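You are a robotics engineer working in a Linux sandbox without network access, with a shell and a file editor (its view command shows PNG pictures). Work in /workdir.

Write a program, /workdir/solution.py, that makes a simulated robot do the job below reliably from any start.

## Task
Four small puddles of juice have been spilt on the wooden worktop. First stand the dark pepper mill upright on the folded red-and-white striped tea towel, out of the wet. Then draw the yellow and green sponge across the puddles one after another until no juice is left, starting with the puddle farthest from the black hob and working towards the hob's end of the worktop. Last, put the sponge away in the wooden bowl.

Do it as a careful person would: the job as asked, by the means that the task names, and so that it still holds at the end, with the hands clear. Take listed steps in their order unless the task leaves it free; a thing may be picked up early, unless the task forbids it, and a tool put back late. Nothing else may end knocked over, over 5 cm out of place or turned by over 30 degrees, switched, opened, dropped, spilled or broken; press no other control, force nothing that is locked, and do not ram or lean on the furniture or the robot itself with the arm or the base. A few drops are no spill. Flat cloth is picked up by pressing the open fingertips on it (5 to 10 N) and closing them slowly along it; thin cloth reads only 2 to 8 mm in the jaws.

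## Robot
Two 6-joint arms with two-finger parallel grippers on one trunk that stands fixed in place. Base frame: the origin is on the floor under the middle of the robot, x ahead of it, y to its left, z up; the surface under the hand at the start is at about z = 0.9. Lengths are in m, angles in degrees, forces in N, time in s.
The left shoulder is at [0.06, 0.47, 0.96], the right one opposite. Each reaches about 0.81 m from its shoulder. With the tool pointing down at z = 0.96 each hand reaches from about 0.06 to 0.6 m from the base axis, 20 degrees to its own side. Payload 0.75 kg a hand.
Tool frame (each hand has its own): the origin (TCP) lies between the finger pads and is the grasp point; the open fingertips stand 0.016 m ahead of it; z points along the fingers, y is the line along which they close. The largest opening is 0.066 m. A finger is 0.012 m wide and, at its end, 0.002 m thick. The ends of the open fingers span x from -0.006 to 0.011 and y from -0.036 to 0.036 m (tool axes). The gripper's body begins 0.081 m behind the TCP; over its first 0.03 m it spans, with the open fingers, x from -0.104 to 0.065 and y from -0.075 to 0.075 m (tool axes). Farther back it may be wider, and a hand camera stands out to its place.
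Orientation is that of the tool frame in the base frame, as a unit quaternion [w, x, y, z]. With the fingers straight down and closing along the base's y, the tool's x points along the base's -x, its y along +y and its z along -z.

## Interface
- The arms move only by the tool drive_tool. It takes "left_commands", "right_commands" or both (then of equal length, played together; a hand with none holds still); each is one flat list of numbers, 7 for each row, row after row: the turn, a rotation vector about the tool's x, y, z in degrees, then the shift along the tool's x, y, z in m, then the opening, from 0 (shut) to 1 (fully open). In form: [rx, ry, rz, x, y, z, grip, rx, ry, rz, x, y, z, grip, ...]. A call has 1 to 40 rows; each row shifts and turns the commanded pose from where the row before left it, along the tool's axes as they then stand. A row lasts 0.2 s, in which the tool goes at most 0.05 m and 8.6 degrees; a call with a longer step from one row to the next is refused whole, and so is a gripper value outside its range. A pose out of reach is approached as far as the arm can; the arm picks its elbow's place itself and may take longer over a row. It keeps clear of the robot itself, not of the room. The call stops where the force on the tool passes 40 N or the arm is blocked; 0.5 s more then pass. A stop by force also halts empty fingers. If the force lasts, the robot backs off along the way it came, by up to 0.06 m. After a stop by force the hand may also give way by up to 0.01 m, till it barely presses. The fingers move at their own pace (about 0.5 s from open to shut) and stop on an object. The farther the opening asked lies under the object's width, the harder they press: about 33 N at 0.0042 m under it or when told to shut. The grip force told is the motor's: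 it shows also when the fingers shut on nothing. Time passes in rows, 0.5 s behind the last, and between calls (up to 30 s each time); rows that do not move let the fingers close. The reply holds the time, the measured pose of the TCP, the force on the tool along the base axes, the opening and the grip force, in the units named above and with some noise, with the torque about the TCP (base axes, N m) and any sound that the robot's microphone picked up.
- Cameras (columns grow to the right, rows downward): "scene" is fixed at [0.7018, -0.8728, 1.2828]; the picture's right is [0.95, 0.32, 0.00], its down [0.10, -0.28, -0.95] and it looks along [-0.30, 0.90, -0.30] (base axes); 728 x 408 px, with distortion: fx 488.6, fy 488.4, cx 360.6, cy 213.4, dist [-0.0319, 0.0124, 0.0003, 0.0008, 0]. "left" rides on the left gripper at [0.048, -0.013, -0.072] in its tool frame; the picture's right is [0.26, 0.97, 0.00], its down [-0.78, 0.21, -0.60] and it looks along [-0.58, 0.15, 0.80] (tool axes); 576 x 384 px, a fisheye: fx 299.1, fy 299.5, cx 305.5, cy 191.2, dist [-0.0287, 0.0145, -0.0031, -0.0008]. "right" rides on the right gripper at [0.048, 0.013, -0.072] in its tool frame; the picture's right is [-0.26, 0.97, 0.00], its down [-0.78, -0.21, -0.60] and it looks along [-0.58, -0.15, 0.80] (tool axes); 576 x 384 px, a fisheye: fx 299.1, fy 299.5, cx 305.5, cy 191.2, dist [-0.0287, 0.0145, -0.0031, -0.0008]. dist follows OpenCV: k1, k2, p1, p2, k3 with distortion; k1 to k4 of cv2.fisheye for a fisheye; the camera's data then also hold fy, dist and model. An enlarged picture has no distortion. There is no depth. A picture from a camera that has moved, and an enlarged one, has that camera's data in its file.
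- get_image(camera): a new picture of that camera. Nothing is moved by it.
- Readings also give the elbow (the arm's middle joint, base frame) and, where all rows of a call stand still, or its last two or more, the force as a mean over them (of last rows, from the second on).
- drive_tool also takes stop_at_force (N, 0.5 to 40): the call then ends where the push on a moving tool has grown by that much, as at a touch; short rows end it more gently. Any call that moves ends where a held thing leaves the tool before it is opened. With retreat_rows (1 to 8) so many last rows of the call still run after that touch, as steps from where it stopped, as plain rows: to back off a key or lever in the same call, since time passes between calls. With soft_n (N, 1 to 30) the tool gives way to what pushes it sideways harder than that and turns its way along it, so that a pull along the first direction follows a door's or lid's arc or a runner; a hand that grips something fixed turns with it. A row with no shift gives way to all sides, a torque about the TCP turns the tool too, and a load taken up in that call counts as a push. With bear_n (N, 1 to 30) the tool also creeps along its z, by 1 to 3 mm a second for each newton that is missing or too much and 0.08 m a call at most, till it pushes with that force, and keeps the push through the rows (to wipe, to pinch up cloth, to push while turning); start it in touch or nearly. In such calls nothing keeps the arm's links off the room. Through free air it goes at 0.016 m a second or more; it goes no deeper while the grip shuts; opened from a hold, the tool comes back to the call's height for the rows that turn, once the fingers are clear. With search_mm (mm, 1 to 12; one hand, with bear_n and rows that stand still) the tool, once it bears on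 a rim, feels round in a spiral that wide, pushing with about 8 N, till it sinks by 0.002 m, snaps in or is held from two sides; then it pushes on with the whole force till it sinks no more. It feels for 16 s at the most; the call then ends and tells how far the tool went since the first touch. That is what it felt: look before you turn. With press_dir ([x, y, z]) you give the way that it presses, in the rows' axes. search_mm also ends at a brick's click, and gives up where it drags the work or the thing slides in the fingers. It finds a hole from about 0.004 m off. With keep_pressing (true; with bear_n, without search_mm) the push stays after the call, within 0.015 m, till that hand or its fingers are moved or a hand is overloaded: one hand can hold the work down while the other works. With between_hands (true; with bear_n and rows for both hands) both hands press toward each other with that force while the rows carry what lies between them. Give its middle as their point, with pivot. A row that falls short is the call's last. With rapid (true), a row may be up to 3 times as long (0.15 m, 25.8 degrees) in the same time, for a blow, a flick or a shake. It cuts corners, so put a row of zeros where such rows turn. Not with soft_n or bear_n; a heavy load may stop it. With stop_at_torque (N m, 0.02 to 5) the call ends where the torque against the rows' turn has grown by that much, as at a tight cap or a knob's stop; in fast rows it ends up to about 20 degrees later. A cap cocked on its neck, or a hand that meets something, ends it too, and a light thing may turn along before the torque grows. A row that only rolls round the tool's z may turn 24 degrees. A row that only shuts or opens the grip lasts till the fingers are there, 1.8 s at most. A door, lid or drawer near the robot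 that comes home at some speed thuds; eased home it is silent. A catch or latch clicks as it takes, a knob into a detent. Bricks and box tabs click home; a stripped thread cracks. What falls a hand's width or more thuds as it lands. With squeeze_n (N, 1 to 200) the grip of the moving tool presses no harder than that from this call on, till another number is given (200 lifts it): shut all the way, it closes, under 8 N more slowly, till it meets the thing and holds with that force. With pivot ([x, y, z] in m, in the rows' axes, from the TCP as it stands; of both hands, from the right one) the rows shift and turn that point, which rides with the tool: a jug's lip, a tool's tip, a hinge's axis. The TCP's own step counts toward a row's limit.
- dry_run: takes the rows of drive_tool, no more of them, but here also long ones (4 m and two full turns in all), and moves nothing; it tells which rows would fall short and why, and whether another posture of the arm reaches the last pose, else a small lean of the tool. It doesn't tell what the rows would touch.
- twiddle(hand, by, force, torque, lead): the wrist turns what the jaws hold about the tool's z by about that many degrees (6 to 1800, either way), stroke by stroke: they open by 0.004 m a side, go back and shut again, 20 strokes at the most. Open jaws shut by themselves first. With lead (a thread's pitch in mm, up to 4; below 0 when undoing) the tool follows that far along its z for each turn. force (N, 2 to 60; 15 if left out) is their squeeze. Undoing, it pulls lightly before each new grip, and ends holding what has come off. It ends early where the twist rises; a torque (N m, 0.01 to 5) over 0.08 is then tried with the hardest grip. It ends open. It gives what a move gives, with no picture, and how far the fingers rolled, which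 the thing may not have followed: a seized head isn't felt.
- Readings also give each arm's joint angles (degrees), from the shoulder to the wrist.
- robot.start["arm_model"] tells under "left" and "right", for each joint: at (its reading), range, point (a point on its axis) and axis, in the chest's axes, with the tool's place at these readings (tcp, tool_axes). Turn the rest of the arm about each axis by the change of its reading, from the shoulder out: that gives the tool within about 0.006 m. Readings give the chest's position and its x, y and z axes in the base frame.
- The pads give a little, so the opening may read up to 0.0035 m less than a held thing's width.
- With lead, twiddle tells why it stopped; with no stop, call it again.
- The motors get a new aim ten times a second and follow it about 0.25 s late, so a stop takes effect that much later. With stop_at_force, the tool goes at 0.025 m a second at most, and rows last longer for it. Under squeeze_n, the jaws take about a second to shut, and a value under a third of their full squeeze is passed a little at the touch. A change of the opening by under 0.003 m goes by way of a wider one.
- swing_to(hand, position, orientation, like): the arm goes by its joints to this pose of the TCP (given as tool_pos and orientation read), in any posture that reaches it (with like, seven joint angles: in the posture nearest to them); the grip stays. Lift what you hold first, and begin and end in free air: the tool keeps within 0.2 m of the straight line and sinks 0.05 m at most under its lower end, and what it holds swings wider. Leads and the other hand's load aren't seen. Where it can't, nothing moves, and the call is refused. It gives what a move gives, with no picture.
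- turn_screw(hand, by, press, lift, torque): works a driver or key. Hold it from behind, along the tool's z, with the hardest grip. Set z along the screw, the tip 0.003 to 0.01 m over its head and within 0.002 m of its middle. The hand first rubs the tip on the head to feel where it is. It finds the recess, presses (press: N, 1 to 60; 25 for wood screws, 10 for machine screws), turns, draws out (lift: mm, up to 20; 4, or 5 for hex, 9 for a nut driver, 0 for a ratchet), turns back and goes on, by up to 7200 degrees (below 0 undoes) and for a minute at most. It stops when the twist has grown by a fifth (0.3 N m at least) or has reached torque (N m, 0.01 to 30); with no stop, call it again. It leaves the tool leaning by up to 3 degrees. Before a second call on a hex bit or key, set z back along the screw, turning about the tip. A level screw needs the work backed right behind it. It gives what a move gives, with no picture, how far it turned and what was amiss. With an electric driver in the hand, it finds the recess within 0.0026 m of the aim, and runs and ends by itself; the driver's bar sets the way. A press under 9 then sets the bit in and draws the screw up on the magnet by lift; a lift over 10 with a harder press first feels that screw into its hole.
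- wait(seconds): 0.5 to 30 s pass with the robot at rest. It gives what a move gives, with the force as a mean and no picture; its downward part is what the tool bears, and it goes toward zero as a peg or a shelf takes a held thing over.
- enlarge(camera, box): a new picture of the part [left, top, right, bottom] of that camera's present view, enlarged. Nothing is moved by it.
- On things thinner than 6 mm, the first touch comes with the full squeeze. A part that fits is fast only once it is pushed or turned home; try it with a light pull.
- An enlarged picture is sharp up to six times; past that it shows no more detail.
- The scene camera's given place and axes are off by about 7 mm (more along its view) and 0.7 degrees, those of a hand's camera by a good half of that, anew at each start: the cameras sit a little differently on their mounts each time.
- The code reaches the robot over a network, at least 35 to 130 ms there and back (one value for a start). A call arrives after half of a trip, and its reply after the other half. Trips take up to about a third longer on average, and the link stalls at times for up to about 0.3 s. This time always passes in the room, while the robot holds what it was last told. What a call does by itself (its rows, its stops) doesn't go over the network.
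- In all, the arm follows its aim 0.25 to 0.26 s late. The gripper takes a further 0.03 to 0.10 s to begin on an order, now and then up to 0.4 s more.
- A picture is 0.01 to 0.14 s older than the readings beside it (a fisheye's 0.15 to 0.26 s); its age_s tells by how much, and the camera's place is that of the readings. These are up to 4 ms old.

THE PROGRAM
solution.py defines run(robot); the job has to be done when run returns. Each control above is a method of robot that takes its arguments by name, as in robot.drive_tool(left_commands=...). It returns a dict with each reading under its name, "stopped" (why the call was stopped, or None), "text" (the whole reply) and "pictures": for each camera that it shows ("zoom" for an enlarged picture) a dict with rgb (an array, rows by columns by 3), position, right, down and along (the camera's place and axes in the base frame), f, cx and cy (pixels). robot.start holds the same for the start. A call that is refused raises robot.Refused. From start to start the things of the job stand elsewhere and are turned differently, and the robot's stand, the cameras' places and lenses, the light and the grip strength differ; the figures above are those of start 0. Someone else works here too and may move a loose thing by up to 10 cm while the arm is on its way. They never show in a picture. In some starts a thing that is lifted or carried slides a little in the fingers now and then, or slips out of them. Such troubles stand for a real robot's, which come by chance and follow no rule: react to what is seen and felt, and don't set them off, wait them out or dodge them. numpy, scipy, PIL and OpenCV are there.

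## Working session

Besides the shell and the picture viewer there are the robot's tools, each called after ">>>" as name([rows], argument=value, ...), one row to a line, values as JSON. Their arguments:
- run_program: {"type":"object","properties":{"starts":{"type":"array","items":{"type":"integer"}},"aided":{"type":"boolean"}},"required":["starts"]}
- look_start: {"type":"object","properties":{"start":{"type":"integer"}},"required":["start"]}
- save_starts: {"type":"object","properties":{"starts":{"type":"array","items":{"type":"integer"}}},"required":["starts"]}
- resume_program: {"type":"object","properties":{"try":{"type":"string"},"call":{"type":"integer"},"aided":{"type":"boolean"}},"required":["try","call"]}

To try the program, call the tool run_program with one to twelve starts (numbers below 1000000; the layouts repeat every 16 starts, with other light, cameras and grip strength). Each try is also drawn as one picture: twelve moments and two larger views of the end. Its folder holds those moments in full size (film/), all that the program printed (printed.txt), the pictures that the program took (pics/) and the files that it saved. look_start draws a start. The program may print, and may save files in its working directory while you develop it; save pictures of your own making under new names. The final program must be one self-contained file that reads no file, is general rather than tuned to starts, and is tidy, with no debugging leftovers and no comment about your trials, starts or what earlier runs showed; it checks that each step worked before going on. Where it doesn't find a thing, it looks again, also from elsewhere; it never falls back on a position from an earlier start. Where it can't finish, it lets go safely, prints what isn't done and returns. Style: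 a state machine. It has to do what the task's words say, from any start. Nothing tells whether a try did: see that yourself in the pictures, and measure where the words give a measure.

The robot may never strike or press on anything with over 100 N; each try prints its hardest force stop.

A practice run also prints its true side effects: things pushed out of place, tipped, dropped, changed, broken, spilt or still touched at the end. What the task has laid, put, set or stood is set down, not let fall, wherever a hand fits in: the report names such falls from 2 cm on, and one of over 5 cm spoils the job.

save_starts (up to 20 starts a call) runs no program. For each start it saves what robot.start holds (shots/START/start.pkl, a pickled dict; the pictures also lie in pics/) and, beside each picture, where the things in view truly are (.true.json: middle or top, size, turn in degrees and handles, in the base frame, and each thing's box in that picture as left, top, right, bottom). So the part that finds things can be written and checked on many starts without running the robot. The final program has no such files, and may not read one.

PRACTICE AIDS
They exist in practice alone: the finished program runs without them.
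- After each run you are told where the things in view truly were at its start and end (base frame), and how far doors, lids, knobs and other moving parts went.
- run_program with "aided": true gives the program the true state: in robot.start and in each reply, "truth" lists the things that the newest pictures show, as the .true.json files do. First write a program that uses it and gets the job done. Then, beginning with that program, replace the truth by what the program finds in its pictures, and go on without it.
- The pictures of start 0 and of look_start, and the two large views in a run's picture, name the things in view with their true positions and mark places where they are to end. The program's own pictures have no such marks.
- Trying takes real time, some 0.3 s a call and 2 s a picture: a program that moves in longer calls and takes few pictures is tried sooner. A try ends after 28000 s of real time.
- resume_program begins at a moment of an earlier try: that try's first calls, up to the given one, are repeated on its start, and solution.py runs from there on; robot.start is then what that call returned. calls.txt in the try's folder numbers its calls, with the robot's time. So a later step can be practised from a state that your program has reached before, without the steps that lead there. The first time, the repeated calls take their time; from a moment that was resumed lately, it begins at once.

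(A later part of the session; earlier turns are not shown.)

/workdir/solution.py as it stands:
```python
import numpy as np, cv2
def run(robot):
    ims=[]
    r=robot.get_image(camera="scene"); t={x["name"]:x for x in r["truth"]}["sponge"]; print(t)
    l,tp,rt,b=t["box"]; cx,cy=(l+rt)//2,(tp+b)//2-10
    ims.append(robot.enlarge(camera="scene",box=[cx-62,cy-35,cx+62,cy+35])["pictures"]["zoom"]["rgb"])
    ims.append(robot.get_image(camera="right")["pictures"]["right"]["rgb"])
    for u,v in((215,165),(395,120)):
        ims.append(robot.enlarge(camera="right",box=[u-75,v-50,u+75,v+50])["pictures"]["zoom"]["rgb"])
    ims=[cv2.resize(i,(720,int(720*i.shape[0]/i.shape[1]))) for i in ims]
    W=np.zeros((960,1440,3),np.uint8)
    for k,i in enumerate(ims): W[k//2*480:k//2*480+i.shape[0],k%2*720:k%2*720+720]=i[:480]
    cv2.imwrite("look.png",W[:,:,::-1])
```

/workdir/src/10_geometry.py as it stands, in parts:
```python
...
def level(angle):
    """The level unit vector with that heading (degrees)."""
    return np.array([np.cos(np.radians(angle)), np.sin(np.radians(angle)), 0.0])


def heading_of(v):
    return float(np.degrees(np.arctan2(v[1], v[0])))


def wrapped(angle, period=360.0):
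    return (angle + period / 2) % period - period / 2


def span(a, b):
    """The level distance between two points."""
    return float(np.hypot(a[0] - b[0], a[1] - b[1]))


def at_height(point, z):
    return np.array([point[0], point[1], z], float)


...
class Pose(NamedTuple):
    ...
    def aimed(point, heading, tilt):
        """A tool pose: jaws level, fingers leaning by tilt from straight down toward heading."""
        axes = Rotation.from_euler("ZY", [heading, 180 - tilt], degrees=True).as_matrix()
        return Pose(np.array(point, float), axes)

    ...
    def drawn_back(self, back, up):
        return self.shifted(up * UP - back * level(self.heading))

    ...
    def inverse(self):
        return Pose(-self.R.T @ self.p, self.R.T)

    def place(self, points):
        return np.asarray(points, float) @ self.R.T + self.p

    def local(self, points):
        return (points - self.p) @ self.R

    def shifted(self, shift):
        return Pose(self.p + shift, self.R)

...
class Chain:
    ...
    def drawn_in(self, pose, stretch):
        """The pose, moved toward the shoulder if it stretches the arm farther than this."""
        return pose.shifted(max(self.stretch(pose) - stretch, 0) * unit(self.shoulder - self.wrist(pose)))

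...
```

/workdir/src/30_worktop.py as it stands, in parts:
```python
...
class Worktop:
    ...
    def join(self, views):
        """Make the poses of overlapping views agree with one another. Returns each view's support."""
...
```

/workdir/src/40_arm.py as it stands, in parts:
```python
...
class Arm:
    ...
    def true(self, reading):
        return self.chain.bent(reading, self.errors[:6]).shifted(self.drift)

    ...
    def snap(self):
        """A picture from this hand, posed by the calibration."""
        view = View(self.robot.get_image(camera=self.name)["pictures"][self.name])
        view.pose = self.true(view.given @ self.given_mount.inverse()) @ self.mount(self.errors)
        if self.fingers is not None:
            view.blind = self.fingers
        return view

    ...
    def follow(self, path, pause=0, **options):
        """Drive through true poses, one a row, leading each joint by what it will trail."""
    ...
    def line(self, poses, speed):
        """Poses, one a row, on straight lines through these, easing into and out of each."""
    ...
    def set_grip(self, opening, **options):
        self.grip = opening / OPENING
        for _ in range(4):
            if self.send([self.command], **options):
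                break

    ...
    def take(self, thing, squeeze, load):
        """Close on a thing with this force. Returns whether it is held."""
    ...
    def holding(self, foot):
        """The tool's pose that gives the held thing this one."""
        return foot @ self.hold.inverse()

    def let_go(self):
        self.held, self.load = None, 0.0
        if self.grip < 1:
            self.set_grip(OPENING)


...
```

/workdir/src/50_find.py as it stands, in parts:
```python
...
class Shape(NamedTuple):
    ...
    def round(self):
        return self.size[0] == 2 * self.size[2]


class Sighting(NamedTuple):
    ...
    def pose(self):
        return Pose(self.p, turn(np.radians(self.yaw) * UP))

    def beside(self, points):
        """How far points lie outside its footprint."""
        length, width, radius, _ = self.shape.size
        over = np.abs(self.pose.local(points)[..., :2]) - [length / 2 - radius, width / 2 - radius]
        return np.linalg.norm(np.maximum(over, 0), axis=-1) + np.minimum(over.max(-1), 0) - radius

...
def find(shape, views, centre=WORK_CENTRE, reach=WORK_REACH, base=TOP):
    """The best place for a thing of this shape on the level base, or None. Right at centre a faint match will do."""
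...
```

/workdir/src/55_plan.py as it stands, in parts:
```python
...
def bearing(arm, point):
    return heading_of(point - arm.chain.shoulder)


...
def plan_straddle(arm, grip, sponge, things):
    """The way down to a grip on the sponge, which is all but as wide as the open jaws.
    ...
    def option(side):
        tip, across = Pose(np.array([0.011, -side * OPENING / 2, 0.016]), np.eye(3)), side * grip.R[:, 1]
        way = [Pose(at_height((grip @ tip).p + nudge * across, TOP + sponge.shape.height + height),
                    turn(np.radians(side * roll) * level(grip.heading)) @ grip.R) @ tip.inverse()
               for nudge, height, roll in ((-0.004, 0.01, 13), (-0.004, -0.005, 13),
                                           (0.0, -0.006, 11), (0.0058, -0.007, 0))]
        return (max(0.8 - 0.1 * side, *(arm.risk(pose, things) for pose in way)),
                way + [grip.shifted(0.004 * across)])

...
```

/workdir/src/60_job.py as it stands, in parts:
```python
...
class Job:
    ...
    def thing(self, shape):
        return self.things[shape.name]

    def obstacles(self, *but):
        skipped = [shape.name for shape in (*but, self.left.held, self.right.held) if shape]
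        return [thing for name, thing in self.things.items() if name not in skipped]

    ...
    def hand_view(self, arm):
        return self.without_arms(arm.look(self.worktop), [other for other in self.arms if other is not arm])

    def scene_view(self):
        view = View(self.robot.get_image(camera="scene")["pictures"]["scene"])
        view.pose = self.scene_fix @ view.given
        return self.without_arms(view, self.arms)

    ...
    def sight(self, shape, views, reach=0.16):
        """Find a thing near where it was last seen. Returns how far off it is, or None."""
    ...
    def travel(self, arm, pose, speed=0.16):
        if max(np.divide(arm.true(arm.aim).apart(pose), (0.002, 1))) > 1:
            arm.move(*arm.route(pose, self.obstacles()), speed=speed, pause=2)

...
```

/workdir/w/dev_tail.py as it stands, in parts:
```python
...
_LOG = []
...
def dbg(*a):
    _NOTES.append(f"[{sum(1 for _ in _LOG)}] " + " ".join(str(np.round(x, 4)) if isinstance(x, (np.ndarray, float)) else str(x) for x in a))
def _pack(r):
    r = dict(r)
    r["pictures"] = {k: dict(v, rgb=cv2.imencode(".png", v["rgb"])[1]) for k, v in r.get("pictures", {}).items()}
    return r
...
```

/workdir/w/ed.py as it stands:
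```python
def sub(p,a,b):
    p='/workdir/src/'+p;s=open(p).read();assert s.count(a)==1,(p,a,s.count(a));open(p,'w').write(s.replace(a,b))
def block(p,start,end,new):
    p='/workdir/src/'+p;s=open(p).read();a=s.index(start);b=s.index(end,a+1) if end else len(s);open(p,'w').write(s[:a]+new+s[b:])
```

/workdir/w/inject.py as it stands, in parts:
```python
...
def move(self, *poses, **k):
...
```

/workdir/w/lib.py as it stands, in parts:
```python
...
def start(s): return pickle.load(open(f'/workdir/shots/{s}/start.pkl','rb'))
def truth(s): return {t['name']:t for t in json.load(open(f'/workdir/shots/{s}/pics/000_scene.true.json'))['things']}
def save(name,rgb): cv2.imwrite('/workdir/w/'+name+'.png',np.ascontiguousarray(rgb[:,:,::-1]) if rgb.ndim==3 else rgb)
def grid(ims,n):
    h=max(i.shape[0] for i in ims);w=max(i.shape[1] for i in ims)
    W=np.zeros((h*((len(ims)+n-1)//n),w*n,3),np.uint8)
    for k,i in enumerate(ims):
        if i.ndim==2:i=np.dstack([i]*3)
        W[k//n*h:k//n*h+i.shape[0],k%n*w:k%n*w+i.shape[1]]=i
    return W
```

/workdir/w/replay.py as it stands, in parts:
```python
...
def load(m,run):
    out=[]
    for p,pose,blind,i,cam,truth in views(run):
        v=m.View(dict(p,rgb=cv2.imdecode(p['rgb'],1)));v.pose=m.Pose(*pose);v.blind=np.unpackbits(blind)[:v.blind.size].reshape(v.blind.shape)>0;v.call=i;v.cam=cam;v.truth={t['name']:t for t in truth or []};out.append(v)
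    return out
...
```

```bash
cd /workdir/w; cat > stick.py <<'E'

# ---- release experiment (development only)
_rng = np.random.default_rng()
def _truth(job):
    t = job.robot.truth["sponge"]; c = np.array(t["corners"])
    e = [c[1] - c[0], c[2] - c[1]]; e = max(e, key=np.linalg.norm)
    return np.array(t["centre"]), heading_of(e), t["top_z"]
def cycle(self):
    arm = self.right
    self.n = getattr(self, "n", 0) + 1
    if self.n > CYCLES: return None
    self.visits.clear(); self.setbacks.clear()
    P = params()
    arm.let_go()
    c, yaw, top = _truth(self)
    if top > 0.937: dbg("REL abort", c, top); return None
    sponge = self.things["sponge"] = Sighting(SPONGE, at_height(c, TOP), yaw)
    radial = bearing(arm, sponge.p); along = radial + wrapped(yaw - radial, 180)
    g = Pose.aimed(sponge.p + P["height"] * UP - P["offset"] * level(along), along, P["tilt"])
    hold = sponge.pose.inverse() @ g
    self.travel(arm, g.drawn_back(0.045, 0.05), 0.1)
    self.sight(SPONGE, [self.hand_view(arm)], 0.03)
    way = plan_straddle(arm, self.thing(SPONGE).pose @ hold, self.thing(SPONGE), self.obstacles(SPONGE))
    grip = way[-1]
    arm.move(*way, speed=0.03)
    c, _, top = _truth(self)
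    if c[2] > 0.9175:
        dbg("REL entry-caught", P)
    else:
        arm.take(self.thing(SPONGE)._replace(p=(grip @ hold.inverse()).p), P["squeeze"], 0.01)
        gap = arm.gap
        point = np.array([_rng.uniform(0.5, 0.56), _rng.uniform(-0.1, 0.0), TOP])
        while self.thing(BOWL).beside(point) < 0.13: point[1] += 0.01
        goal = arm.holding(Sighting(SPONGE, point, bearing(arm, point) + _rng.uniform(-15, 10)).pose)
        side = goal.shifted(0.04 * goal.R[:, 1])
        arm.follow(arm.line([grip.drawn_back(0, 0.02), side.drawn_back(0, 0.02), side.shifted(-0.004 * UP), goal.shifted(-0.004 * UP), side.shifted(-0.004 * UP), goal.drawn_back(0, 0.025)], 0.06))
        arm.move(goal.drawn_back(0, P["above"]), speed=0.04, pause=1)
        grip = arm.true(arm.aim)
        c0, _, _ = _truth(self); rel = Pose.aimed(arm.pose.p, arm.pose.heading, 180).local(c0)
        leave(self, arm, grip, P)
        c, _, top = _truth(self)
        stuck = top > 0.9355
        dbg("REL", "STUCK" if stuck else "free", json.dumps(dict(P, gap=gap, gap2=arm.gap, z=c[2], top=top, moved=round(span(c, c0), 3), rel=rel.round(4).tolist())))
        if stuck and getattr(self, "shots", 0) < SHOTS:
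            self.shots = getattr(self, "shots", 0) + 1
            sv = self.scene_view()
            ims = [self.robot.enlarge(camera="scene", box=sv.box(c + 0.01 * UP, 0.075))["pictures"]["zoom"]["rgb"], arm.snap().rgb]
            for u, v in ((215, 165), (395, 120)):
                ims.append(self.robot.enlarge(camera="right", box=[u - 75, v - 50, u + 75, v + 50])["pictures"]["zoom"]["rgb"])
            cv2.imwrite(f"stuck{self.shots}.png", np.hstack([cv2.resize(i, (450, int(450 * i.shape[0] / i.shape[1]))).tolist() + [[[0] * 3] * 450] * (300 - int(450 * i.shape[0] / i.shape[1])) for i in ims]).astype(np.uint8)[:, :, ::-1])
    for k in range(14):
        arm.move(grip.drawn_back(0, 0.032), speed=0.04)
        if _truth(self)[2] < 0.9355: break
        name = _rng.choice(list(LOOSEN))
        arm.move(grip, speed=0.04); LOOSEN[name](arm, grip, _rng.choice([-1, 1])); arm.move(grip, grip.drawn_back(0, 0.032), speed=0.04)
        dbg("LOOSEN", name, "STUCK" if _truth(self)[2] > 0.9355 else "free")
    return self.cycle
import json
def _re(arm, g, s):
    arm.set_grip(0.055); arm.set_grip(OPENING)
LOOSEN = dict(
    twist=lambda arm, g, s: arm.move(Pose.aimed(g.p - 0.005 * UP, g.heading + 10 * s, g.tilt), speed=0.04),
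    deep=lambda arm, g, s: arm.move(g.shifted(-0.012 * UP), speed=0.04),
    side=lambda arm, g, s: arm.move(g.shifted(-0.005 * UP + 0.008 * s * g.R[:, 1]), g.shifted(-0.005 * UP - 0.008 * s * g.R[:, 1]), speed=0.04),
    reclose=_re,
    nothing=lambda arm, g, s: None)
Job.cycle = cycle
_survey = Job.survey
def survey(self):
    _survey(self); self.mill_done = True; self.robot.get_image(camera="scene")
    return self.approach_sponge
Job.survey = survey
Job.grip_sponge = lambda self: self.cycle
Job.choose = lambda self: self.survey if self.puddles is None else self.cycle
E
cat > stick1.py <<'E'
CYCLES, SHOTS = 24, 2
def params():
    return dict(tilt=int(_rng.choice([38, 46, 54])), offset=round(_rng.uniform(-0.002, 0.024), 4), height=float(_rng.choice([0.023, 0.028, 0.032])),
                squeeze=int(_rng.choice([6, 9])), above=0.005, exit=str(_rng.choice(["up", "along", "slow"])))
def leave(self, arm, rest, P):
    if P["exit"] == "slow":
        arm.held = None
        for o in np.arange(arm.gap + 0.004, OPENING, 0.0035): arm.set_grip(o)
    arm.let_go()
    arm.move(rest.shifted(-0.032 / -rest.R[2, 2] * rest.R[:, 2]) if P["exit"] == "along" else rest.drawn_back(0, 0.032), speed=0.04, pause=1)
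E
cat > bst.sh <<'E'
#!/bin/bash
cd /workdir; cat src/[0-9]*.py w/$1 w/stick.py w/dev_tail.py | sed 's/    _pickle.dump(dict(start.*/    pass/; s/_LOG.append((name, k, _pack(r)))/_LOG.append(0)/' > solution.py; python3 -m py_compile solution.py
E
chmod +x bst.sh; ./bst.sh stick1.py
cat > st.py <<'E'
import sys,glob,json,collections,numpy as np
R=[];L=collections.Counter()
for p in sys.argv[1:]:
  for f in sorted(glob.glob(f'/workdir/runs/{p}*/notes.txt')):
    s=''
    for l in open(f):
        w=l.split(None,3)
        if len(w)>3 and w[1]=='REL' and w[2] in('STUCK','free'): R.append(dict(json.loads(w[3]),stuck=w[2]=='STUCK'));s+=w[2][0]
        elif len(w)>2 and w[1]=='REL': s+='('+w[2]+')'
        elif len(w)>3 and w[1]=='LOOSEN': L[w[2],w[3].strip()]+=1
        elif 'SETBACK' in l or 'Error' in l: s+='!'+l.strip()[:60]
    print(f.split('/')[-2],s)
for k in R[0]:
    if k in('z','top','stuck','rel','gap2'): continue
    v=[r[k] for r in R]
    if len(set(v))<7: groups=[(x,[r for r in R if r[k]==x]) for x in sorted(set(v))]
    else:
        e=np.percentile(v,[0,20,40,60,80,100]);e[-1]+=1e-9;groups=[(round(a,4),[r for r in R if a<=r[k]<b]) for a,b in zip(e,e[1:])]
    print(k,' '.join(f"{x}:{sum(r['stuck'] for r in g)}/{len(g)}" for x,g in groups))
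print({n:f"{L[n,'free']}/{L[n,'free']+L[n,'STUCK']}" for n in {a for a,_ in L}})
E
```

```text
(no output)
```

>>> run_program(starts=[1010,1031,223,220], aided=true)

```text
start 1010: the program ran to its end; ended at 147 s after 68 calls; force stops 0; side effects: sponge is still touched; picture: runs/044_start1010/film.png
truly, at the start (base frame, m): pepper mill middle [0.582, 0.272, 0.937], turned -40.0 degrees; folded tea towel middle [0.314, 0.436, 0.908], turned 119.0 degrees; sponge middle [0.534, 0.118, 0.916]; wooden bowl middle [0.508, -0.27, 0.931], turned 150.0 degrees; kitchen scale tare button middle [0.534, -0.525, 0.919], slid to -0.0 (shut 0.0, open 0.002); head of the pepper mill middle [0.582, 0.272, 1.004], turned to 0.0 degrees (shut 0.0, open 360.0); tied bunch of rosemary middle [0.659, 0.323, 1.055], turned -89.0 degrees; kitchen scale middle [0.62, -0.47, 0.909], turned -90.0 degrees; ramekin middle [0.57, -0.66, 0.923], turned -90.0 degrees
truly, at the end (base frame, m): pepper mill middle [0.582, 0.272, 0.937], turned -40.0 degrees; folded tea towel middle [0.314, 0.436, 0.908], turned 119.0 degrees; sponge middle [0.528, -0.031, 0.955]; wooden bowl middle [0.508, -0.27, 0.931], turned 150.0 degrees; head of the pepper mill middle [0.582, 0.272, 1.004], turned to 0.0 degrees (shut 0.0, open 360.0); front white chopping board middle [0.843, -0.225, 0.904], turned -90.0 degrees; faceted glass middle [0.672, 0.313, 0.948], turned -40.0 degrees; big steel bowl of curd cheese middle [0.823, 0.194, 0.942], turned -90.0 degrees; tied bunch of rosemary middle [0.659, 0.323, 1.055], turned -89.0 degrees; steel bowl of chopped herbs middle [0.94, -0.031, 0.935], turned -90.0 degrees; kitchen scale middle [0.62, -0.47, 0.909], turned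 -90.0 degrees
truly, parts that move: kitchen scale tare button slides from 0 (shut) to 2 (open) mm: -0 at the start, -0 to -0 on the way, -0 at the end; head of the pepper mill turns from 0 (shut) to 360 (open) degrees: 0 at the start, 0 to 0 on the way, 0 at the end
    return _nx.concatenate(arrs, 1, dtype=dtype, casting=casting)
           ~~~~~~~~~~~~~~~^^^^^^^^^^^^^^^^^^^^^^^^^^^^^^^^^^^^^^^
ValueError: all the input array dimensions except for the concatenation axis must match exactly, but along dimension 0, the array at index 0 has size 300 and the array at index 2 has size 450

start 1031: the program ran to its end; ended at 145 s after 67 calls; force stops 0; side effects: sponge is still touched; picture: runs/044_start1031/film.png
truly, at the start (base frame, m): pepper mill middle [0.582, 0.222, 0.937], turned -40.0 degrees; folded tea towel middle [0.423, 0.383, 0.908], turned 159.0 degrees; sponge middle [0.577, -0.051, 0.916]; wooden bowl middle [0.585, -0.23, 0.931], turned -90.0 degrees
truly, at the end (base frame, m): pepper mill middle [0.582, 0.222, 0.937], turned -40.0 degrees; folded tea towel middle [0.423, 0.383, 0.908], turned 159.0 degrees; sponge middle [0.554, 0.001, 0.957]; wooden bowl middle [0.585, -0.23, 0.931], turned -90.0 degrees; head of the pepper mill middle [0.582, 0.222, 1.004], turned to 0.0 degrees (shut 0.0, open 360.0); faceted glass middle [0.672, 0.263, 0.948], turned -40.0 degrees; tied bunch of rosemary middle [0.659, 0.273, 1.055], turned -89.0 degrees; big steel bowl of curd cheese middle [0.823, 0.144, 0.942], turned -90.0 degrees; front white chopping board middle [0.843, -0.275, 0.904], turned -90.0 degrees; steel bowl of chopped herbs middle [0.94, -0.081, 0.935], turned -90.0 degrees; tablespoon in the cheese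 middle [0.903, 0.22, 0.966], turned -144.0 degrees
truly, parts that move: kitchen scale tare button slides from 0 (shut) to 2 (open) mm: -0 at the start, -0 to -0 on the way, -0 at the end; head of the pepper mill turns from 0 (shut) to 360 (open) degrees: 0 at the start, 0 to 0 on the way, 0 at the end
    return _nx.concatenate(arrs, 1, dtype=dtype, casting=casting)
           ~~~~~~~~~~~~~~~^^^^^^^^^^^^^^^^^^^^^^^^^^^^^^^^^^^^^^^
ValueError: all the input array dimensions except for the concatenation axis must match exactly, but along dimension 0, the array at index 0 has size 300 and the array at index 2 has size 450

start 223: the program ran to its end; ended at 268 s after 124 calls; force stops 0; side effects: sponge is still touched; picture: runs/044_start223/film.png
truly, at the start (base frame, m): pepper mill middle [0.582, 0.122, 0.937], turned -40.0 degrees; folded tea towel middle [0.395, 0.262, 0.908], turned 123.0 degrees; sponge middle [0.571, -0.17, 0.916]; wooden bowl middle [0.485, -0.428, 0.931], turned 175.0 degrees
truly, at the end (base frame, m): pepper mill middle [0.582, 0.122, 0.937], turned -40.0 degrees; folded tea towel middle [0.395, 0.262, 0.908], turned 123.0 degrees; sponge middle [0.524, -0.037, 0.945]; wooden bowl middle [0.485, -0.428, 0.931], turned 175.0 degrees; head of the pepper mill middle [0.582, 0.122, 1.004], turned to 0.0 degrees (shut 0.0, open 360.0); faceted glass middle [0.672, 0.163, 0.948], turned -40.0 degrees; tied bunch of rosemary middle [0.659, 0.173, 1.055], turned -89.0 degrees; big steel bowl of curd cheese middle [0.823, 0.044, 0.942], turned -90.0 degrees; tablespoon in the cheese middle [0.903, 0.12, 0.966], turned -144.0 degrees
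truly, parts that move: kitchen scale tare button slides from 0 (shut) to 2 (open) mm: -0 at the start, -0 to -0 on the way, -0 at the end; head of the pepper mill turns from 0 (shut) to 360 (open) degrees: 0 at the start, 0 to 0 on the way, 0 at the end
    return _nx.concatenate(arrs, 1, dtype=dtype, casting=casting)
           ~~~~~~~~~~~~~~~^^^^^^^^^^^^^^^^^^^^^^^^^^^^^^^^^^^^^^^
ValueError: all the input array dimensions except for the concatenation axis must match exactly, but along dimension 0, the array at index 0 has size 300 and the array at index 2 has size 450

start 220: the program ran to its end; ended at 389 s after 181 calls; force stops 0; side effects: sponge is still touched; picture: runs/044_start220/film.png
truly, at the start (base frame, m): pepper mill middle [0.582, 0.222, 0.937], turned -40.0 degrees; folded tea towel middle [0.38, 0.301, 0.908], turned 75.0 degrees; sponge middle [0.63, 0.003, 0.916]; wooden bowl middle [0.564, -0.306, 0.931], turned -41.0 degrees
truly, at the end (base frame, m): pepper mill middle [0.582, 0.222, 0.937], turned -40.0 degrees; folded tea towel middle [0.38, 0.301, 0.908], turned 75.0 degrees; sponge middle [0.534, -0.088, 0.956]; wooden bowl middle [0.564, -0.306, 0.931], turned -41.0 degrees; head of the pepper mill middle [0.582, 0.222, 1.004], turned to 0.0 degrees (shut 0.0, open 360.0); front white chopping board middle [0.843, -0.275, 0.904], turned -90.0 degrees; big steel bowl of curd cheese middle [0.823, 0.144, 0.942], turned -90.0 degrees; faceted glass middle [0.672, 0.263, 0.948], turned -40.0 degrees; tied bunch of rosemary middle [0.659, 0.273, 1.055], turned -89.0 degrees; steel bowl of chopped herbs middle [0.94, -0.081, 0.935], turned -90.0 degrees; kitchen scale middle [0.62, -0.52, 0.909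], turned -90.0 degrees
truly, parts that move: kitchen scale tare button slides from 0 (shut) to 2 (open) mm: -0 at the start, -0 to -0 on the way, -0 at the end; head of the pepper mill turns from 0 (shut) to 360 (open) degrees: 0 at the start, 0 to 0 on the way, 0 at the end
    return _nx.concatenate(arrs, 1, dtype=dtype, casting=casting)
           ~~~~~~~~~~~~~~~^^^^^^^^^^^^^^^^^^^^^^^^^^^^^^^^^^^^^^^
ValueError: all the input array dimensions except for the concatenation axis must match exactly, but along dimension 0, the array at index 0 has size 300 and the array at index 2 has size 450
```

```bash
cd /workdir/w; python3 st.py 044; ls ../runs/044*/stuck*
```

```text
044_start1010 S!ValueError: all the input array dimensions except for the co
044_start1031 S!ValueError: all the input array dimensions except for the co
044_start220 ffffffffS!ValueError: all the input array dimensions except for the co
044_start223 fffffS!ValueError: all the input array dimensions except for the co
tilt 38:0/5 46:1/3 54:3/9
offset -0.0014:1/4 0.0112:0/3 0.0144:1/3 0.0157:0/3 0.0165:2/4
height 0.023:1/7 0.028:2/3 0.032:1/7
squeeze 6:1/5 9:3/12
above 0.005:4/17
exit along:0/7 slow:4/5 up:0/5
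gap 0.0452:1/4 0.0463:1/3 0.0473:1/3 0.0494:0/3 0.0508:1/4
moved 0.0:0/7 0.001:2/7 0.002:2/3
{}
ls: cannot access '../runs/044*/stuck*': No such file or directory
```

```bash
cd /workdir/w; grep -h STUCK ../runs/044*/notes.txt; python3 - <<'E'
from lib import *
import glob
ims=[]
for d in sorted(glob.glob('../runs/044*')):
    fs=sorted(glob.glob(d+'/pics/*.png'))[-4:]
    for f in fs:
        i=cv2.imread(f)[:,:,::-1]; s=min(400/i.shape[1],300/i.shape[0]); ims.append(cv2.resize(i,None,fx=s,fy=s,interpolation=cv2.INTER_AREA))
save('a',grid(ims,4))
E
```

```text
[63] REL STUCK {"tilt": 54, "offset": 0.0166, "height": 0.028, "squeeze": 9, "above": 0.005, "exit": "slow", "gap": 0.0452, "gap2": 0.0647, "z": 0.955, "top": 0.971, "moved": 0.002, "rel": [0.023, 0.0042, -0.0092]}
[62] REL STUCK {"tilt": 54, "offset": 0.0216, "height": 0.032, "squeeze": 9, "above": 0.005, "exit": "slow", "gap": 0.0467, "gap2": 0.0643, "z": 0.957, "top": 0.973, "moved": 0.002, "rel": [0.0273, 0.0039, -0.013]}
[176] REL STUCK {"tilt": 46, "offset": 0.0109, "height": 0.028, "squeeze": 6, "above": 0.005, "exit": "slow", "gap": 0.0537, "gap2": 0.0643, "z": 0.955, "top": 0.971, "moved": 0.001, "rel": [0.0136, -0.0015, -0.0109]}
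[119] REL STUCK {"tilt": 54, "offset": 0.0156, "height": 0.023, "squeeze": 9, "above": 0.005, "exit": "slow", "gap": 0.0474, "gap2": 0.0649, "z": 0.944, "top": 0.988, "moved": 0.001, "rel": [0.0227, -0.0051, -0.0028]}
```

View /workdir/w/a.png

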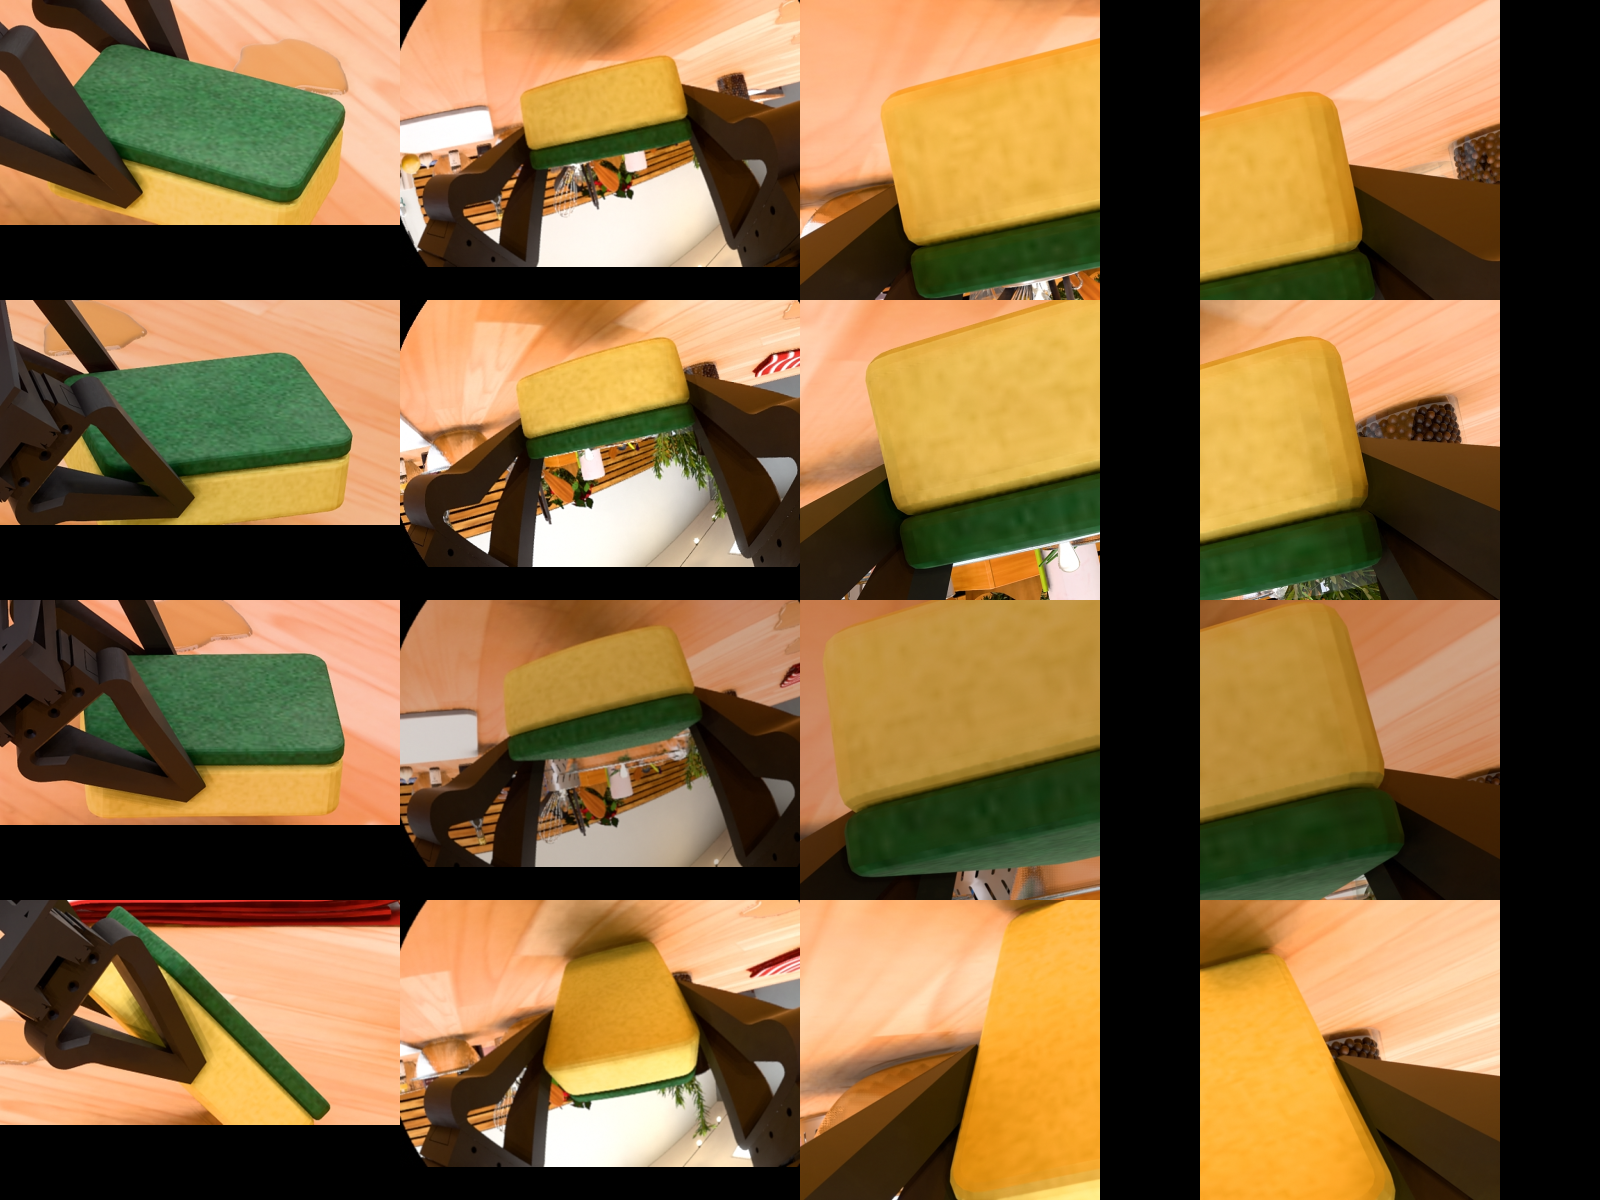

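```bash
cd /workdir/w; python3 - <<'E'
import glob,re,pickle,os
for d in sorted(glob.glob('../runs/036*')+glob.glob('../runs/03[78]*')+glob.glob('../runs/04[01]*')):
    log=pickle.load(open(d+'/log.pkl','rb'))['log']; out=[];last=-99
    for m in re.finditer(r'\[(\d+)\] overlap (\S+) (\S+)',open(d+'/notes.txt').read()):
        c=int(m.group(1))
        if c-last>12:
            g=[r[2]['right_finger_gap'] for r in log[c-7:c] if 'right_finger_gap' in r[2]]
            out.append(f"{'S' if float(m.group(3))>.7 else 'f'}{g[0]*1e4:.0f}/{g[-1]*1e4:.0f}")
        last=c
    print(d[8:],*out)
E
grep -h '\] REL free' ../runs/044*/notes.txt | cut -c1-200
```

```text
036_start1010 S391/660 f385/656 f379/660 f660/660 S409/659 S387/660 S404/663 f375/658 S389/664
036_start1021 f386/656 f379/658 f369/656 f365/655 f373/659 f360/661 f351/660 f355/660 f360/657
036_start1031 S493/659 f482/659 f494/658 f494/656 f496/660 S492/660 S479/657 f494/660 f482/661
036_start204 f497/659 f420/658 f487/661 f472/661 f485/661 f487/658 f483/659 f485/661 f475/658
037_start1004 f657/657
037_start1010 f660/660
037_start1021 f658/658
038_start1004 S659/659
038_start1010
038_start1021
040_start208 f446/661
040_start209 f497/657
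040_start210 f389/660
040_start211 f475/656
040_start212 f445/659
040_start213 f394/660
040_start214 f482/658
040_start215 f421/662
041_start216 f493/659
041_start217 f384/655
041_start218 f484/655
041_start219 f374/663
041_start220 S488/655
041_start221 S429/658 f325/661
041_start222 f483/657
041_start223 S446/658
[55] REL free {"tilt": 46, "offset": 0.0085, "height": 0.032, "squeeze": 9, "above": 0.005, "exit": "along", "gap": 0.0492, "gap2": 0.0662, "z": 0.916, "top": 0.932, "moved": 0.001, "rel": [0.0138, -0
[69] REL free {"tilt": 54, "offset": 0.0125, "height": 0.023, "squeeze": 9, "above": 0.005, "exit": "along", "gap": 0.0495, "gap2": 0.0659, "z": 0.916, "top": 0.932, "moved": 0.001, "rel": [0.0164, -0
[83] REL free {"tilt": 38, "offset": 0.016, "height": 0.023, "squeeze": 6, "above": 0.005, "exit": "along", "gap": 0.0532, "gap2": 0.0656, "z": 0.916, "top": 0.932, "moved": 0.001, "rel": [0.0222, -0.
[97] REL free {"tilt": 54, "offset": 0.0148, "height": 0.032, "squeeze": 9, "above": 0.005, "exit": "up", "gap": 0.0462, "gap2": 0.0661, "z": 0.916, "top": 0.932, "moved": 0.0, "rel": [0.0175, -0.0015
[111] REL free {"tilt": 38, "offset": 0.0158, "height": 0.023, "squeeze": 9, "above": 0.005, "exit": "along", "gap": 0.0478, "gap2": 0.0659, "z": 0.916, "top": 0.932, "moved": 0.0, "rel": [0.0198, -0.
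[125] REL free {"tilt": 54, "offset": 0.0171, "height": 0.032, "squeeze": 9, "above": 0.005, "exit": "up", "gap": 0.0458, "gap2": 0.0661, "z": 0.916, "top": 0.932, "moved": 0.001, "rel": [0.02, -0.001
[139] REL free {"tilt": 38, "offset": 0.0021, "height": 0.023, "squeeze": 6, "above": 0.005, "exit": "up", "gap": 0.055, "gap2": 0.066, "z": 0.916, "top": 0.932, "moved": 0.0, "rel": [0.0046, -0.0013,
[159] REL free {"tilt": 38, "offset": 0.0145, "height": 0.032, "squeeze": 9, "above": 0.005, "exit": "slow", "gap": 0.0458, "gap2": 0.066, "z": 0.916, "top": 0.932, "moved": 0.001, "rel": [0.0172, -0.
[44] REL free {"tilt": 54, "offset": 0.0132, "height": 0.032, "squeeze": 9, "above": 0.005, "exit": "along", "gap": 0.0472, "gap2": 0.0654, "z": 0.916, "top": 0.932, "moved": 0.0, "rel": [0.0182, -0.0
[58] REL free {"tilt": 54, "offset": 0.0144, "height": 0.032, "squeeze": 9, "above": 0.005, "exit": "along", "gap": 0.0468, "gap2": 0.0656, "z": 0.916, "top": 0.932, "moved": 0.0, "rel": [0.0213, -0.0
[72] REL free {"tilt": 38, "offset": -0.0014, "height": 0.023, "squeeze": 9, "above": 0.005, "exit": "up", "gap": 0.0509, "gap2": 0.0658, "z": 0.916, "top": 0.932, "moved": 0.0, "rel": [0.0027, -0.005
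[86] REL free {"tilt": 46, "offset": 0.0239, "height": 0.028, "squeeze": 6, "above": 0.005, "exit": "up", "gap": 0.0505, "gap2": 0.0659, "z": 0.916, "top": 0.932, "moved": 0.0, "rel": [0.0305, -0.0064
[100] REL free {"tilt": 54, "offset": 0.0157, "height": 0.023, "squeeze": 6, "above": 0.005, "exit": "along", "gap": 0.0506, "gap2": 0.0661, "z": 0.916, "top": 0.932, "moved": 0.002, "rel": [0.0218, -
```

```bash
cd /workdir/w; cat > /tmp/p.py <<'E'
from ed import *
sub('55_plan.py','TOP + sponge.shape.height + height','sponge.p[2] + sponge.shape.height + height')
E
PYTHONPATH=. python3 /tmp/p.py
cat > stick.py <<'E'

# ---- release experiment (development only)
import json
_rng = np.random.default_rng()
def _truth(job):
    t = job.robot.truth["sponge"]; c = np.array(t["corners"])
    e = [c[1] - c[0], c[2] - c[1]]; e = max(e, key=np.linalg.norm)
    return np.array(t["centre"]), heading_of(e), t["top_z"]
def _grip(self, tilt, offset, height, squeeze=9):
    arm = self.right
    for k in range(3):
        arm.let_go()
        c, yaw, top = _truth(self)
        sponge = Sighting(SPONGE, c - 0.016 * UP, yaw)
        radial = bearing(arm, sponge.p); along = radial + wrapped(yaw - radial, 180)
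        g = Pose.aimed(sponge.p + height * UP - offset * level(along), along, tilt)
        hold = sponge.pose.inverse() @ g
        arm.move(g.drawn_back(0.035, 0.05), speed=0.1, pause=2)
        found = find(SPONGE, [self.hand_view(arm)], sponge.p, 0.02, sponge.p[2])
        if found and span(found.p, sponge.p) < 0.01: sponge = found._replace(yaw=yaw + wrapped(found.yaw - yaw, 180))
        self.things["sponge"] = sponge
        way = plan_straddle(arm, sponge.pose @ hold, sponge, [])
        arm.move(*way, speed=0.03)
        c2, _, top2 = _truth(self)
        if top2 < top + 0.005 and arm.take(sponge._replace(p=(way[-1] @ hold.inverse()).p), squeeze, 0.01): return way[-1]
        dbg("REL entry-caught", top, top2)
        arm.let_go(); arm.move(way[-1].drawn_back(0, 0.035), speed=0.04)
def _loosen(self, rest, where):
    arm = self.right
    for k in range(10):
        if not _riding(self, rest): return True
        name = _rng.choice(list(LOOSEN))
        arm.move(rest, speed=0.04); LOOSEN[name](arm, rest, _rng.choice([-1, 1])); arm.move(rest, rest.drawn_back(0, 0.032), speed=0.04)
        dbg("LOOSEN", where + name, "STUCK" if _riding(self, rest) else "free")
def _riding(self, rest):
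    arm = self.right; c, _, top = _truth(self)
    if top - c[2] < 0.022 and c[2] < (0.9395 if self.thing(BOWL).beside(c) < 0 else 0.9175): return False
    here = arm.true(arm.aim)
    arm.move(here.shifted(0.008 * here.R[:, 1]), speed=0.04); a = _truth(self)[0]
    arm.move(here.shifted(-0.008 * here.R[:, 1]), speed=0.04); b = _truth(self)[0]
    arm.move(here, speed=0.04)
    return span(a, b) > 0.0025
def cycle(self):
    arm = self.right
    self.n = getattr(self, "n", 0) + 1
    if self.n > CYCLES: return None
    self.visits.clear(); self.setbacks.clear()
    P = params()
    if _truth(self)[2] > 0.937: dbg("REL abort"); return None
    grip = _grip(self, P["tilt"], P["offset"], P["height"], P["squeeze"])
    if not grip: return None
    side = grip.shifted(0.04 * grip.R[:, 1])
    arm.follow(arm.line([grip.drawn_back(0, 0.02), side.drawn_back(0, 0.02), side.shifted(-0.004 * UP), grip.shifted(-0.004 * UP), side.shifted(-0.004 * UP), grip.drawn_back(0, 0.025)], 0.06))
    bowl = self.thing(BOWL)._replace(p=at_height(self.robot.truth["wooden bowl"]["centre"], TOP) + [*_rng.normal(0, 0.003, 2), 0])
    pose = release(arm, bowl, P)
    above = Pose(at_height(pose.p, TOP + BOWL.height + 0.062), pose.R)
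    arm.move(arm.true(arm.aim).drawn_back(0, 0.07), above, speed=0.1)
    arm.move(pose, speed=0.04, pause=1)
    c0, _, t0 = _truth(self); gap = arm.gap
    arm.let_go()
    c1, _, t1 = _truth(self)
    leave(self, arm, pose, P)
    c2, _, t2 = _truth(self)
    stuck = _riding(self, pose)
    dbg("REL", "STUCK" if stuck else "free", json.dumps(dict(P, gap=gap, z0=c0[2], pitch=round(t0 - c0[2], 3), fell=round(c0[2] - c1[2], 3), z=[c0[2], c1[2], c2[2]], top=[t0, t1, t2])))
    if not _loosen(self, pose, "bowl-"): return None
    arm.move(pose.drawn_back(0.02, 0.06), speed=0.06)
    c, _, top = _truth(self)
    dbg("END", c[2], top, round(span(c, bowl.p), 3))
    if top - c[2] > 0.034: dbg("REL leaning"); return None
    grip = _grip(self, 24, 0.0, 0.028)
    if not grip: return None
    point = np.array([_rng.uniform(0.5, 0.56), _rng.uniform(-0.1, 0.0), TOP])
    while self.thing(BOWL).beside(point) < 0.13: point[1] += 0.01
    goal = arm.holding(Sighting(SPONGE, point, bearing(arm, point) + _rng.uniform(-15, 10)).pose)
    goal = arm.chain.drawn_in(goal, 0.56)
    arm.move(grip.drawn_back(0, 0.07), Pose(at_height(goal.p, grip.p[2] + 0.07), goal.R), goal.drawn_back(0, 0.02), speed=0.1)
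    arm.move(goal.drawn_back(0, 0.008), speed=0.04)
    arm.let_go(); arm.move(goal.drawn_back(0, 0.035), speed=0.04)
    dbg("LOOSEN table-first", "STUCK" if _riding(self, goal) else "free")
    return self.cycle if _loosen(self, goal, "table-") else None
def room(arm, bowl, pose):
    wall = np.linspace((0.055, 0.015), (0.073, 0.06), 12); hand = pose.place(arm.HAND) - bowl.p
    return KDTree(wall).query(np.c_[np.hypot(hand[:, 0], hand[:, 1]), hand[:, 2]])[0].min()
def _re(arm, g, s):
    arm.set_grip(0.05); arm.set_grip(OPENING)
LOOSEN = dict(
    twist=lambda arm, g, s: arm.move(Pose.aimed(g.p - 0.005 * UP, g.heading + 10 * s, g.tilt), speed=0.04),
    reclose=_re)
Job.cycle = cycle
_survey = Job.survey
def survey(self):
    _survey(self); self.mill_done = True; self.robot.get_image(camera="scene")
    return self.approach_sponge
Job.survey = survey
Job.grip_sponge = lambda self: self.cycle
Job.choose = lambda self: self.survey if self.puddles is None else self.cycle
E
cat > stick1.py <<'E'
CYCLES = 14
def params():
    return dict(tilt=int(_rng.choice([38, 46])), offset=float(_rng.choice([0.008, 0.015, 0.022])), height=float(_rng.choice([0.028, 0.033])),
                squeeze=9, steeper=int(_rng.choice([0, 8, 16])), drop=float(_rng.choice([0.009, 0.016])), exit=str(_rng.choice(["up", "along"])))
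def release(arm, bowl, P):
    while True:
        pose = Pose.aimed(bowl.p, bearing(arm, bowl.p), arm.hold.inverse().tilt - P["steeper"])
        pose = pose.shifted(bowl.p + (0.037 + P["drop"]) * UP - (pose @ arm.hold).place(0.016 * UP))
        if room(arm, bowl, pose) > 0.011: return pose
        if P["drop"] < 0.016: P["drop"] = 0.016
        else: P["steeper"] += 8
def leave(self, arm, rest, P):
    arm.move(rest.shifted(-0.032 / -rest.R[2, 2] * rest.R[:, 2]) if P["exit"] == "along" else rest.drawn_back(0, 0.032), speed=0.04, pause=1)
E
./bst.sh stick1.py
```

```text
(no output)
```

>>> run_program(starts=[1031,223,220,221], aided=true)

```text
start 1031: the program ran to its end; ended at 359 s after 193 calls; force stops 0; side effects: none; picture: runs/045_start1031/film.png
truly, at the start (base frame, m): pepper mill middle [0.582, 0.222, 0.937], turned -40.0 degrees; folded tea towel middle [0.423, 0.383, 0.908], turned 159.0 degrees; sponge middle [0.577, -0.051, 0.916]; wooden bowl middle [0.585, -0.23, 0.931], turned -90.0 degrees
truly, at the end (base frame, m): pepper mill middle [0.582, 0.222, 0.937], turned -40.0 degrees; folded tea towel middle [0.423, 0.383, 0.908], turned 159.0 degrees; sponge middle [0.602, -0.24, 0.949]; wooden bowl middle [0.582, -0.233, 0.931], turned -82.0 degrees; kitchen scale middle [0.62, -0.52, 0.909], turned -90.0 degrees; front white chopping board middle [0.843, -0.275, 0.904], turned -90.0 degrees; sprig of rosemary middle [0.815, -0.437, 0.909], turned 2.0 degrees; dip dish middle [0.85, -0.5, 0.915], turned -90.0 degrees; steel bowl of chopped herbs middle [0.94, -0.081, 0.935], turned -90.0 degrees
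truly, parts that move: kitchen scale tare button slides from 0 (shut) to 2 (open) mm: -0 at the start, -0 to -0 on the way, -0 at the end; head of the pepper mill turns from 0 (shut) to 360 (open) degrees: 0 at the start, 0 to 0 on the way, 0 at the end
Not done: not all juice is wiped up; the sponge is not in the bowl.

start 223: the program ran to its end; ended at 429 s after 216 calls; force stops 0; side effects: none; picture: runs/045_start223/film.png
truly, at the start (base frame, m): pepper mill middle [0.582, 0.122, 0.937], turned -40.0 degrees; folded tea towel middle [0.395, 0.262, 0.908], turned 123.0 degrees; sponge middle [0.571, -0.17, 0.916]; wooden bowl middle [0.485, -0.428, 0.931], turned 175.0 degrees
truly, at the end (base frame, m): pepper mill middle [0.582, 0.122, 0.937], turned -40.0 degrees; folded tea towel middle [0.395, 0.262, 0.908], turned 123.0 degrees; sponge middle [0.536, -0.052, 0.933]; wooden bowl middle [0.485, -0.428, 0.931], turned 175.0 degrees; head of the pepper mill middle [0.582, 0.122, 1.004], turned to 0.0 degrees (shut 0.0, open 360.0); faceted glass middle [0.672, 0.163, 0.948], turned -40.0 degrees; tied bunch of rosemary middle [0.659, 0.173, 1.055], turned -89.0 degrees; big steel bowl of curd cheese middle [0.823, 0.044, 0.942], turned -90.0 degrees; tablespoon in the cheese middle [0.903, 0.12, 0.966], turned -144.0 degrees; steel bowl of chopped herbs middle [0.94, -0.181, 0.935], turned -90.0 degrees; front white chopping board middle [0.843, -0.375, 0.904], turned -90.0 degrees
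truly, parts that move: kitchen scale tare button slides from 0 (shut) to 2 (open) mm: -0 at the start, -0 to -0 on the way, -0 at the end; head of the pepper mill turns from 0 (shut) to 360 (open) degrees: 0 at the start, 0 to 0 on the way, 0 at the end
Not done: not all juice is wiped up; the sponge is not in the bowl.

start 220: the program ran to its end; ended at 381 s after 188 calls; force stops 0; side effects: none; picture: runs/045_start220/film.png
truly, at the start (base frame, m): pepper mill middle [0.582, 0.222, 0.937], turned -40.0 degrees; folded tea towel middle [0.38, 0.301, 0.908], turned 75.0 degrees; sponge middle [0.63, 0.003, 0.916]; wooden bowl middle [0.564, -0.306, 0.931], turned -41.0 degrees
truly, at the end (base frame, m): pepper mill middle [0.582, 0.222, 0.937], turned -40.0 degrees; folded tea towel middle [0.38, 0.301, 0.908], turned 75.0 degrees; sponge middle [0.531, -0.053, 0.933]; wooden bowl middle [0.564, -0.307, 0.931], turned -41.0 degrees; head of the pepper mill middle [0.582, 0.222, 1.004], turned to 0.0 degrees (shut 0.0, open 360.0); faceted glass middle [0.672, 0.263, 0.948], turned -40.0 degrees; big steel bowl of curd cheese middle [0.823, 0.144, 0.942], turned -90.0 degrees; tied bunch of rosemary middle [0.659, 0.273, 1.055], turned -89.0 degrees; front white chopping board middle [0.843, -0.275, 0.904], turned -90.0 degrees; steel bowl of chopped herbs middle [0.94, -0.081, 0.935], turned -90.0 degrees
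truly, parts that move: kitchen scale tare button slides from 0 (shut) to 2 (open) mm: -0 at the start, -0 to -0 on the way, -0 at the end; head of the pepper mill turns from 0 (shut) to 360 (open) degrees: 0 at the start, 0 to 0 on the way, 0 at the end
Not done: not all juice is wiped up; the sponge is not in the bowl.

start 221: the program ran to its end; ended at 335 s after 157 calls; force stops 0; side effects: none; picture: runs/045_start221/film.png
truly, at the start (base frame, m): pepper mill middle [0.632, 0.272, 0.937], turned -40.0 degrees; folded tea towel middle [0.385, 0.37, 0.908], turned -49.0 degrees; sponge middle [0.617, 0.036, 0.916]; wooden bowl middle [0.635, -0.222, 0.931], turned -81.0 degrees; head of the pepper mill middle [0.632, 0.272, 1.004], turned to 0.0 degrees (shut 0.0, open 360.0); tied bunch of rosemary middle [0.709, 0.323, 1.055], turned -89.0 degrees
truly, at the end (base frame, m): pepper mill middle [0.632, 0.272, 0.937], turned -40.0 degrees; folded tea towel middle [0.385, 0.37, 0.908], turned -49.0 degrees; sponge middle [0.638, -0.217, 0.941]; wooden bowl middle [0.635, -0.222, 0.931], turned -81.0 degrees
truly, parts that move: head of the pepper mill turns from 0 (shut) to 360 (open) degrees: 0 at the start, 0 to 0 on the way, 0 at the end; kitchen scale tare button slides from 0 (shut) to 2 (open) mm: -0 at the start, -0 to -0 on the way, -0 at the end
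cycle: the sponge slipped out of the fingers
recover: the sponge is not to be seen
Not done: not all juice is wiped up; the sponge is not in the bowl.
```

```bash
cd /workdir/w; python3 st.py 045
```

```text
045_start1031 ffS(leaning)
045_start220 fff(abort)
045_start221 fff![146] SETBACK the sponge slipped out of the fingers![157] SETBACK the sponge is not to be seen(abort)
045_start223 Sfff(abort)
tilt 38:1/2 46:1/11
offset 0.008:1/6 0.015:0/3 0.022:1/4
height 0.028:1/6 0.033:1/7
squeeze 9:2/13
steeper 0:0/1 8:1/8 16:1/4
drop 0.009:0/3 0.016:2/10
exit along:1/9 up:1/4
gap 0.0356:1/3 0.0413:0/2 0.0434:0/3 0.0454:0/1 0.0477:1/4
z0 0.942:0/3 0.9434:1/1 0.948:0/3 0.949:0/2 0.95:1/4
pitch 0.018:0/3 0.0204:0/2 0.0218:0/3 0.0232:0/2 0.0266:2/3
fell 0.0:1/3 0.0042:0/1 0.011:0/0 0.011:0/5 0.013:1/4
{'table-twist': '3/6', 'bowl-reclose': '0/2', 'table-reclose': '2/4', 'table-first': '3/11', 'bowl-twist': '2/4'}
```

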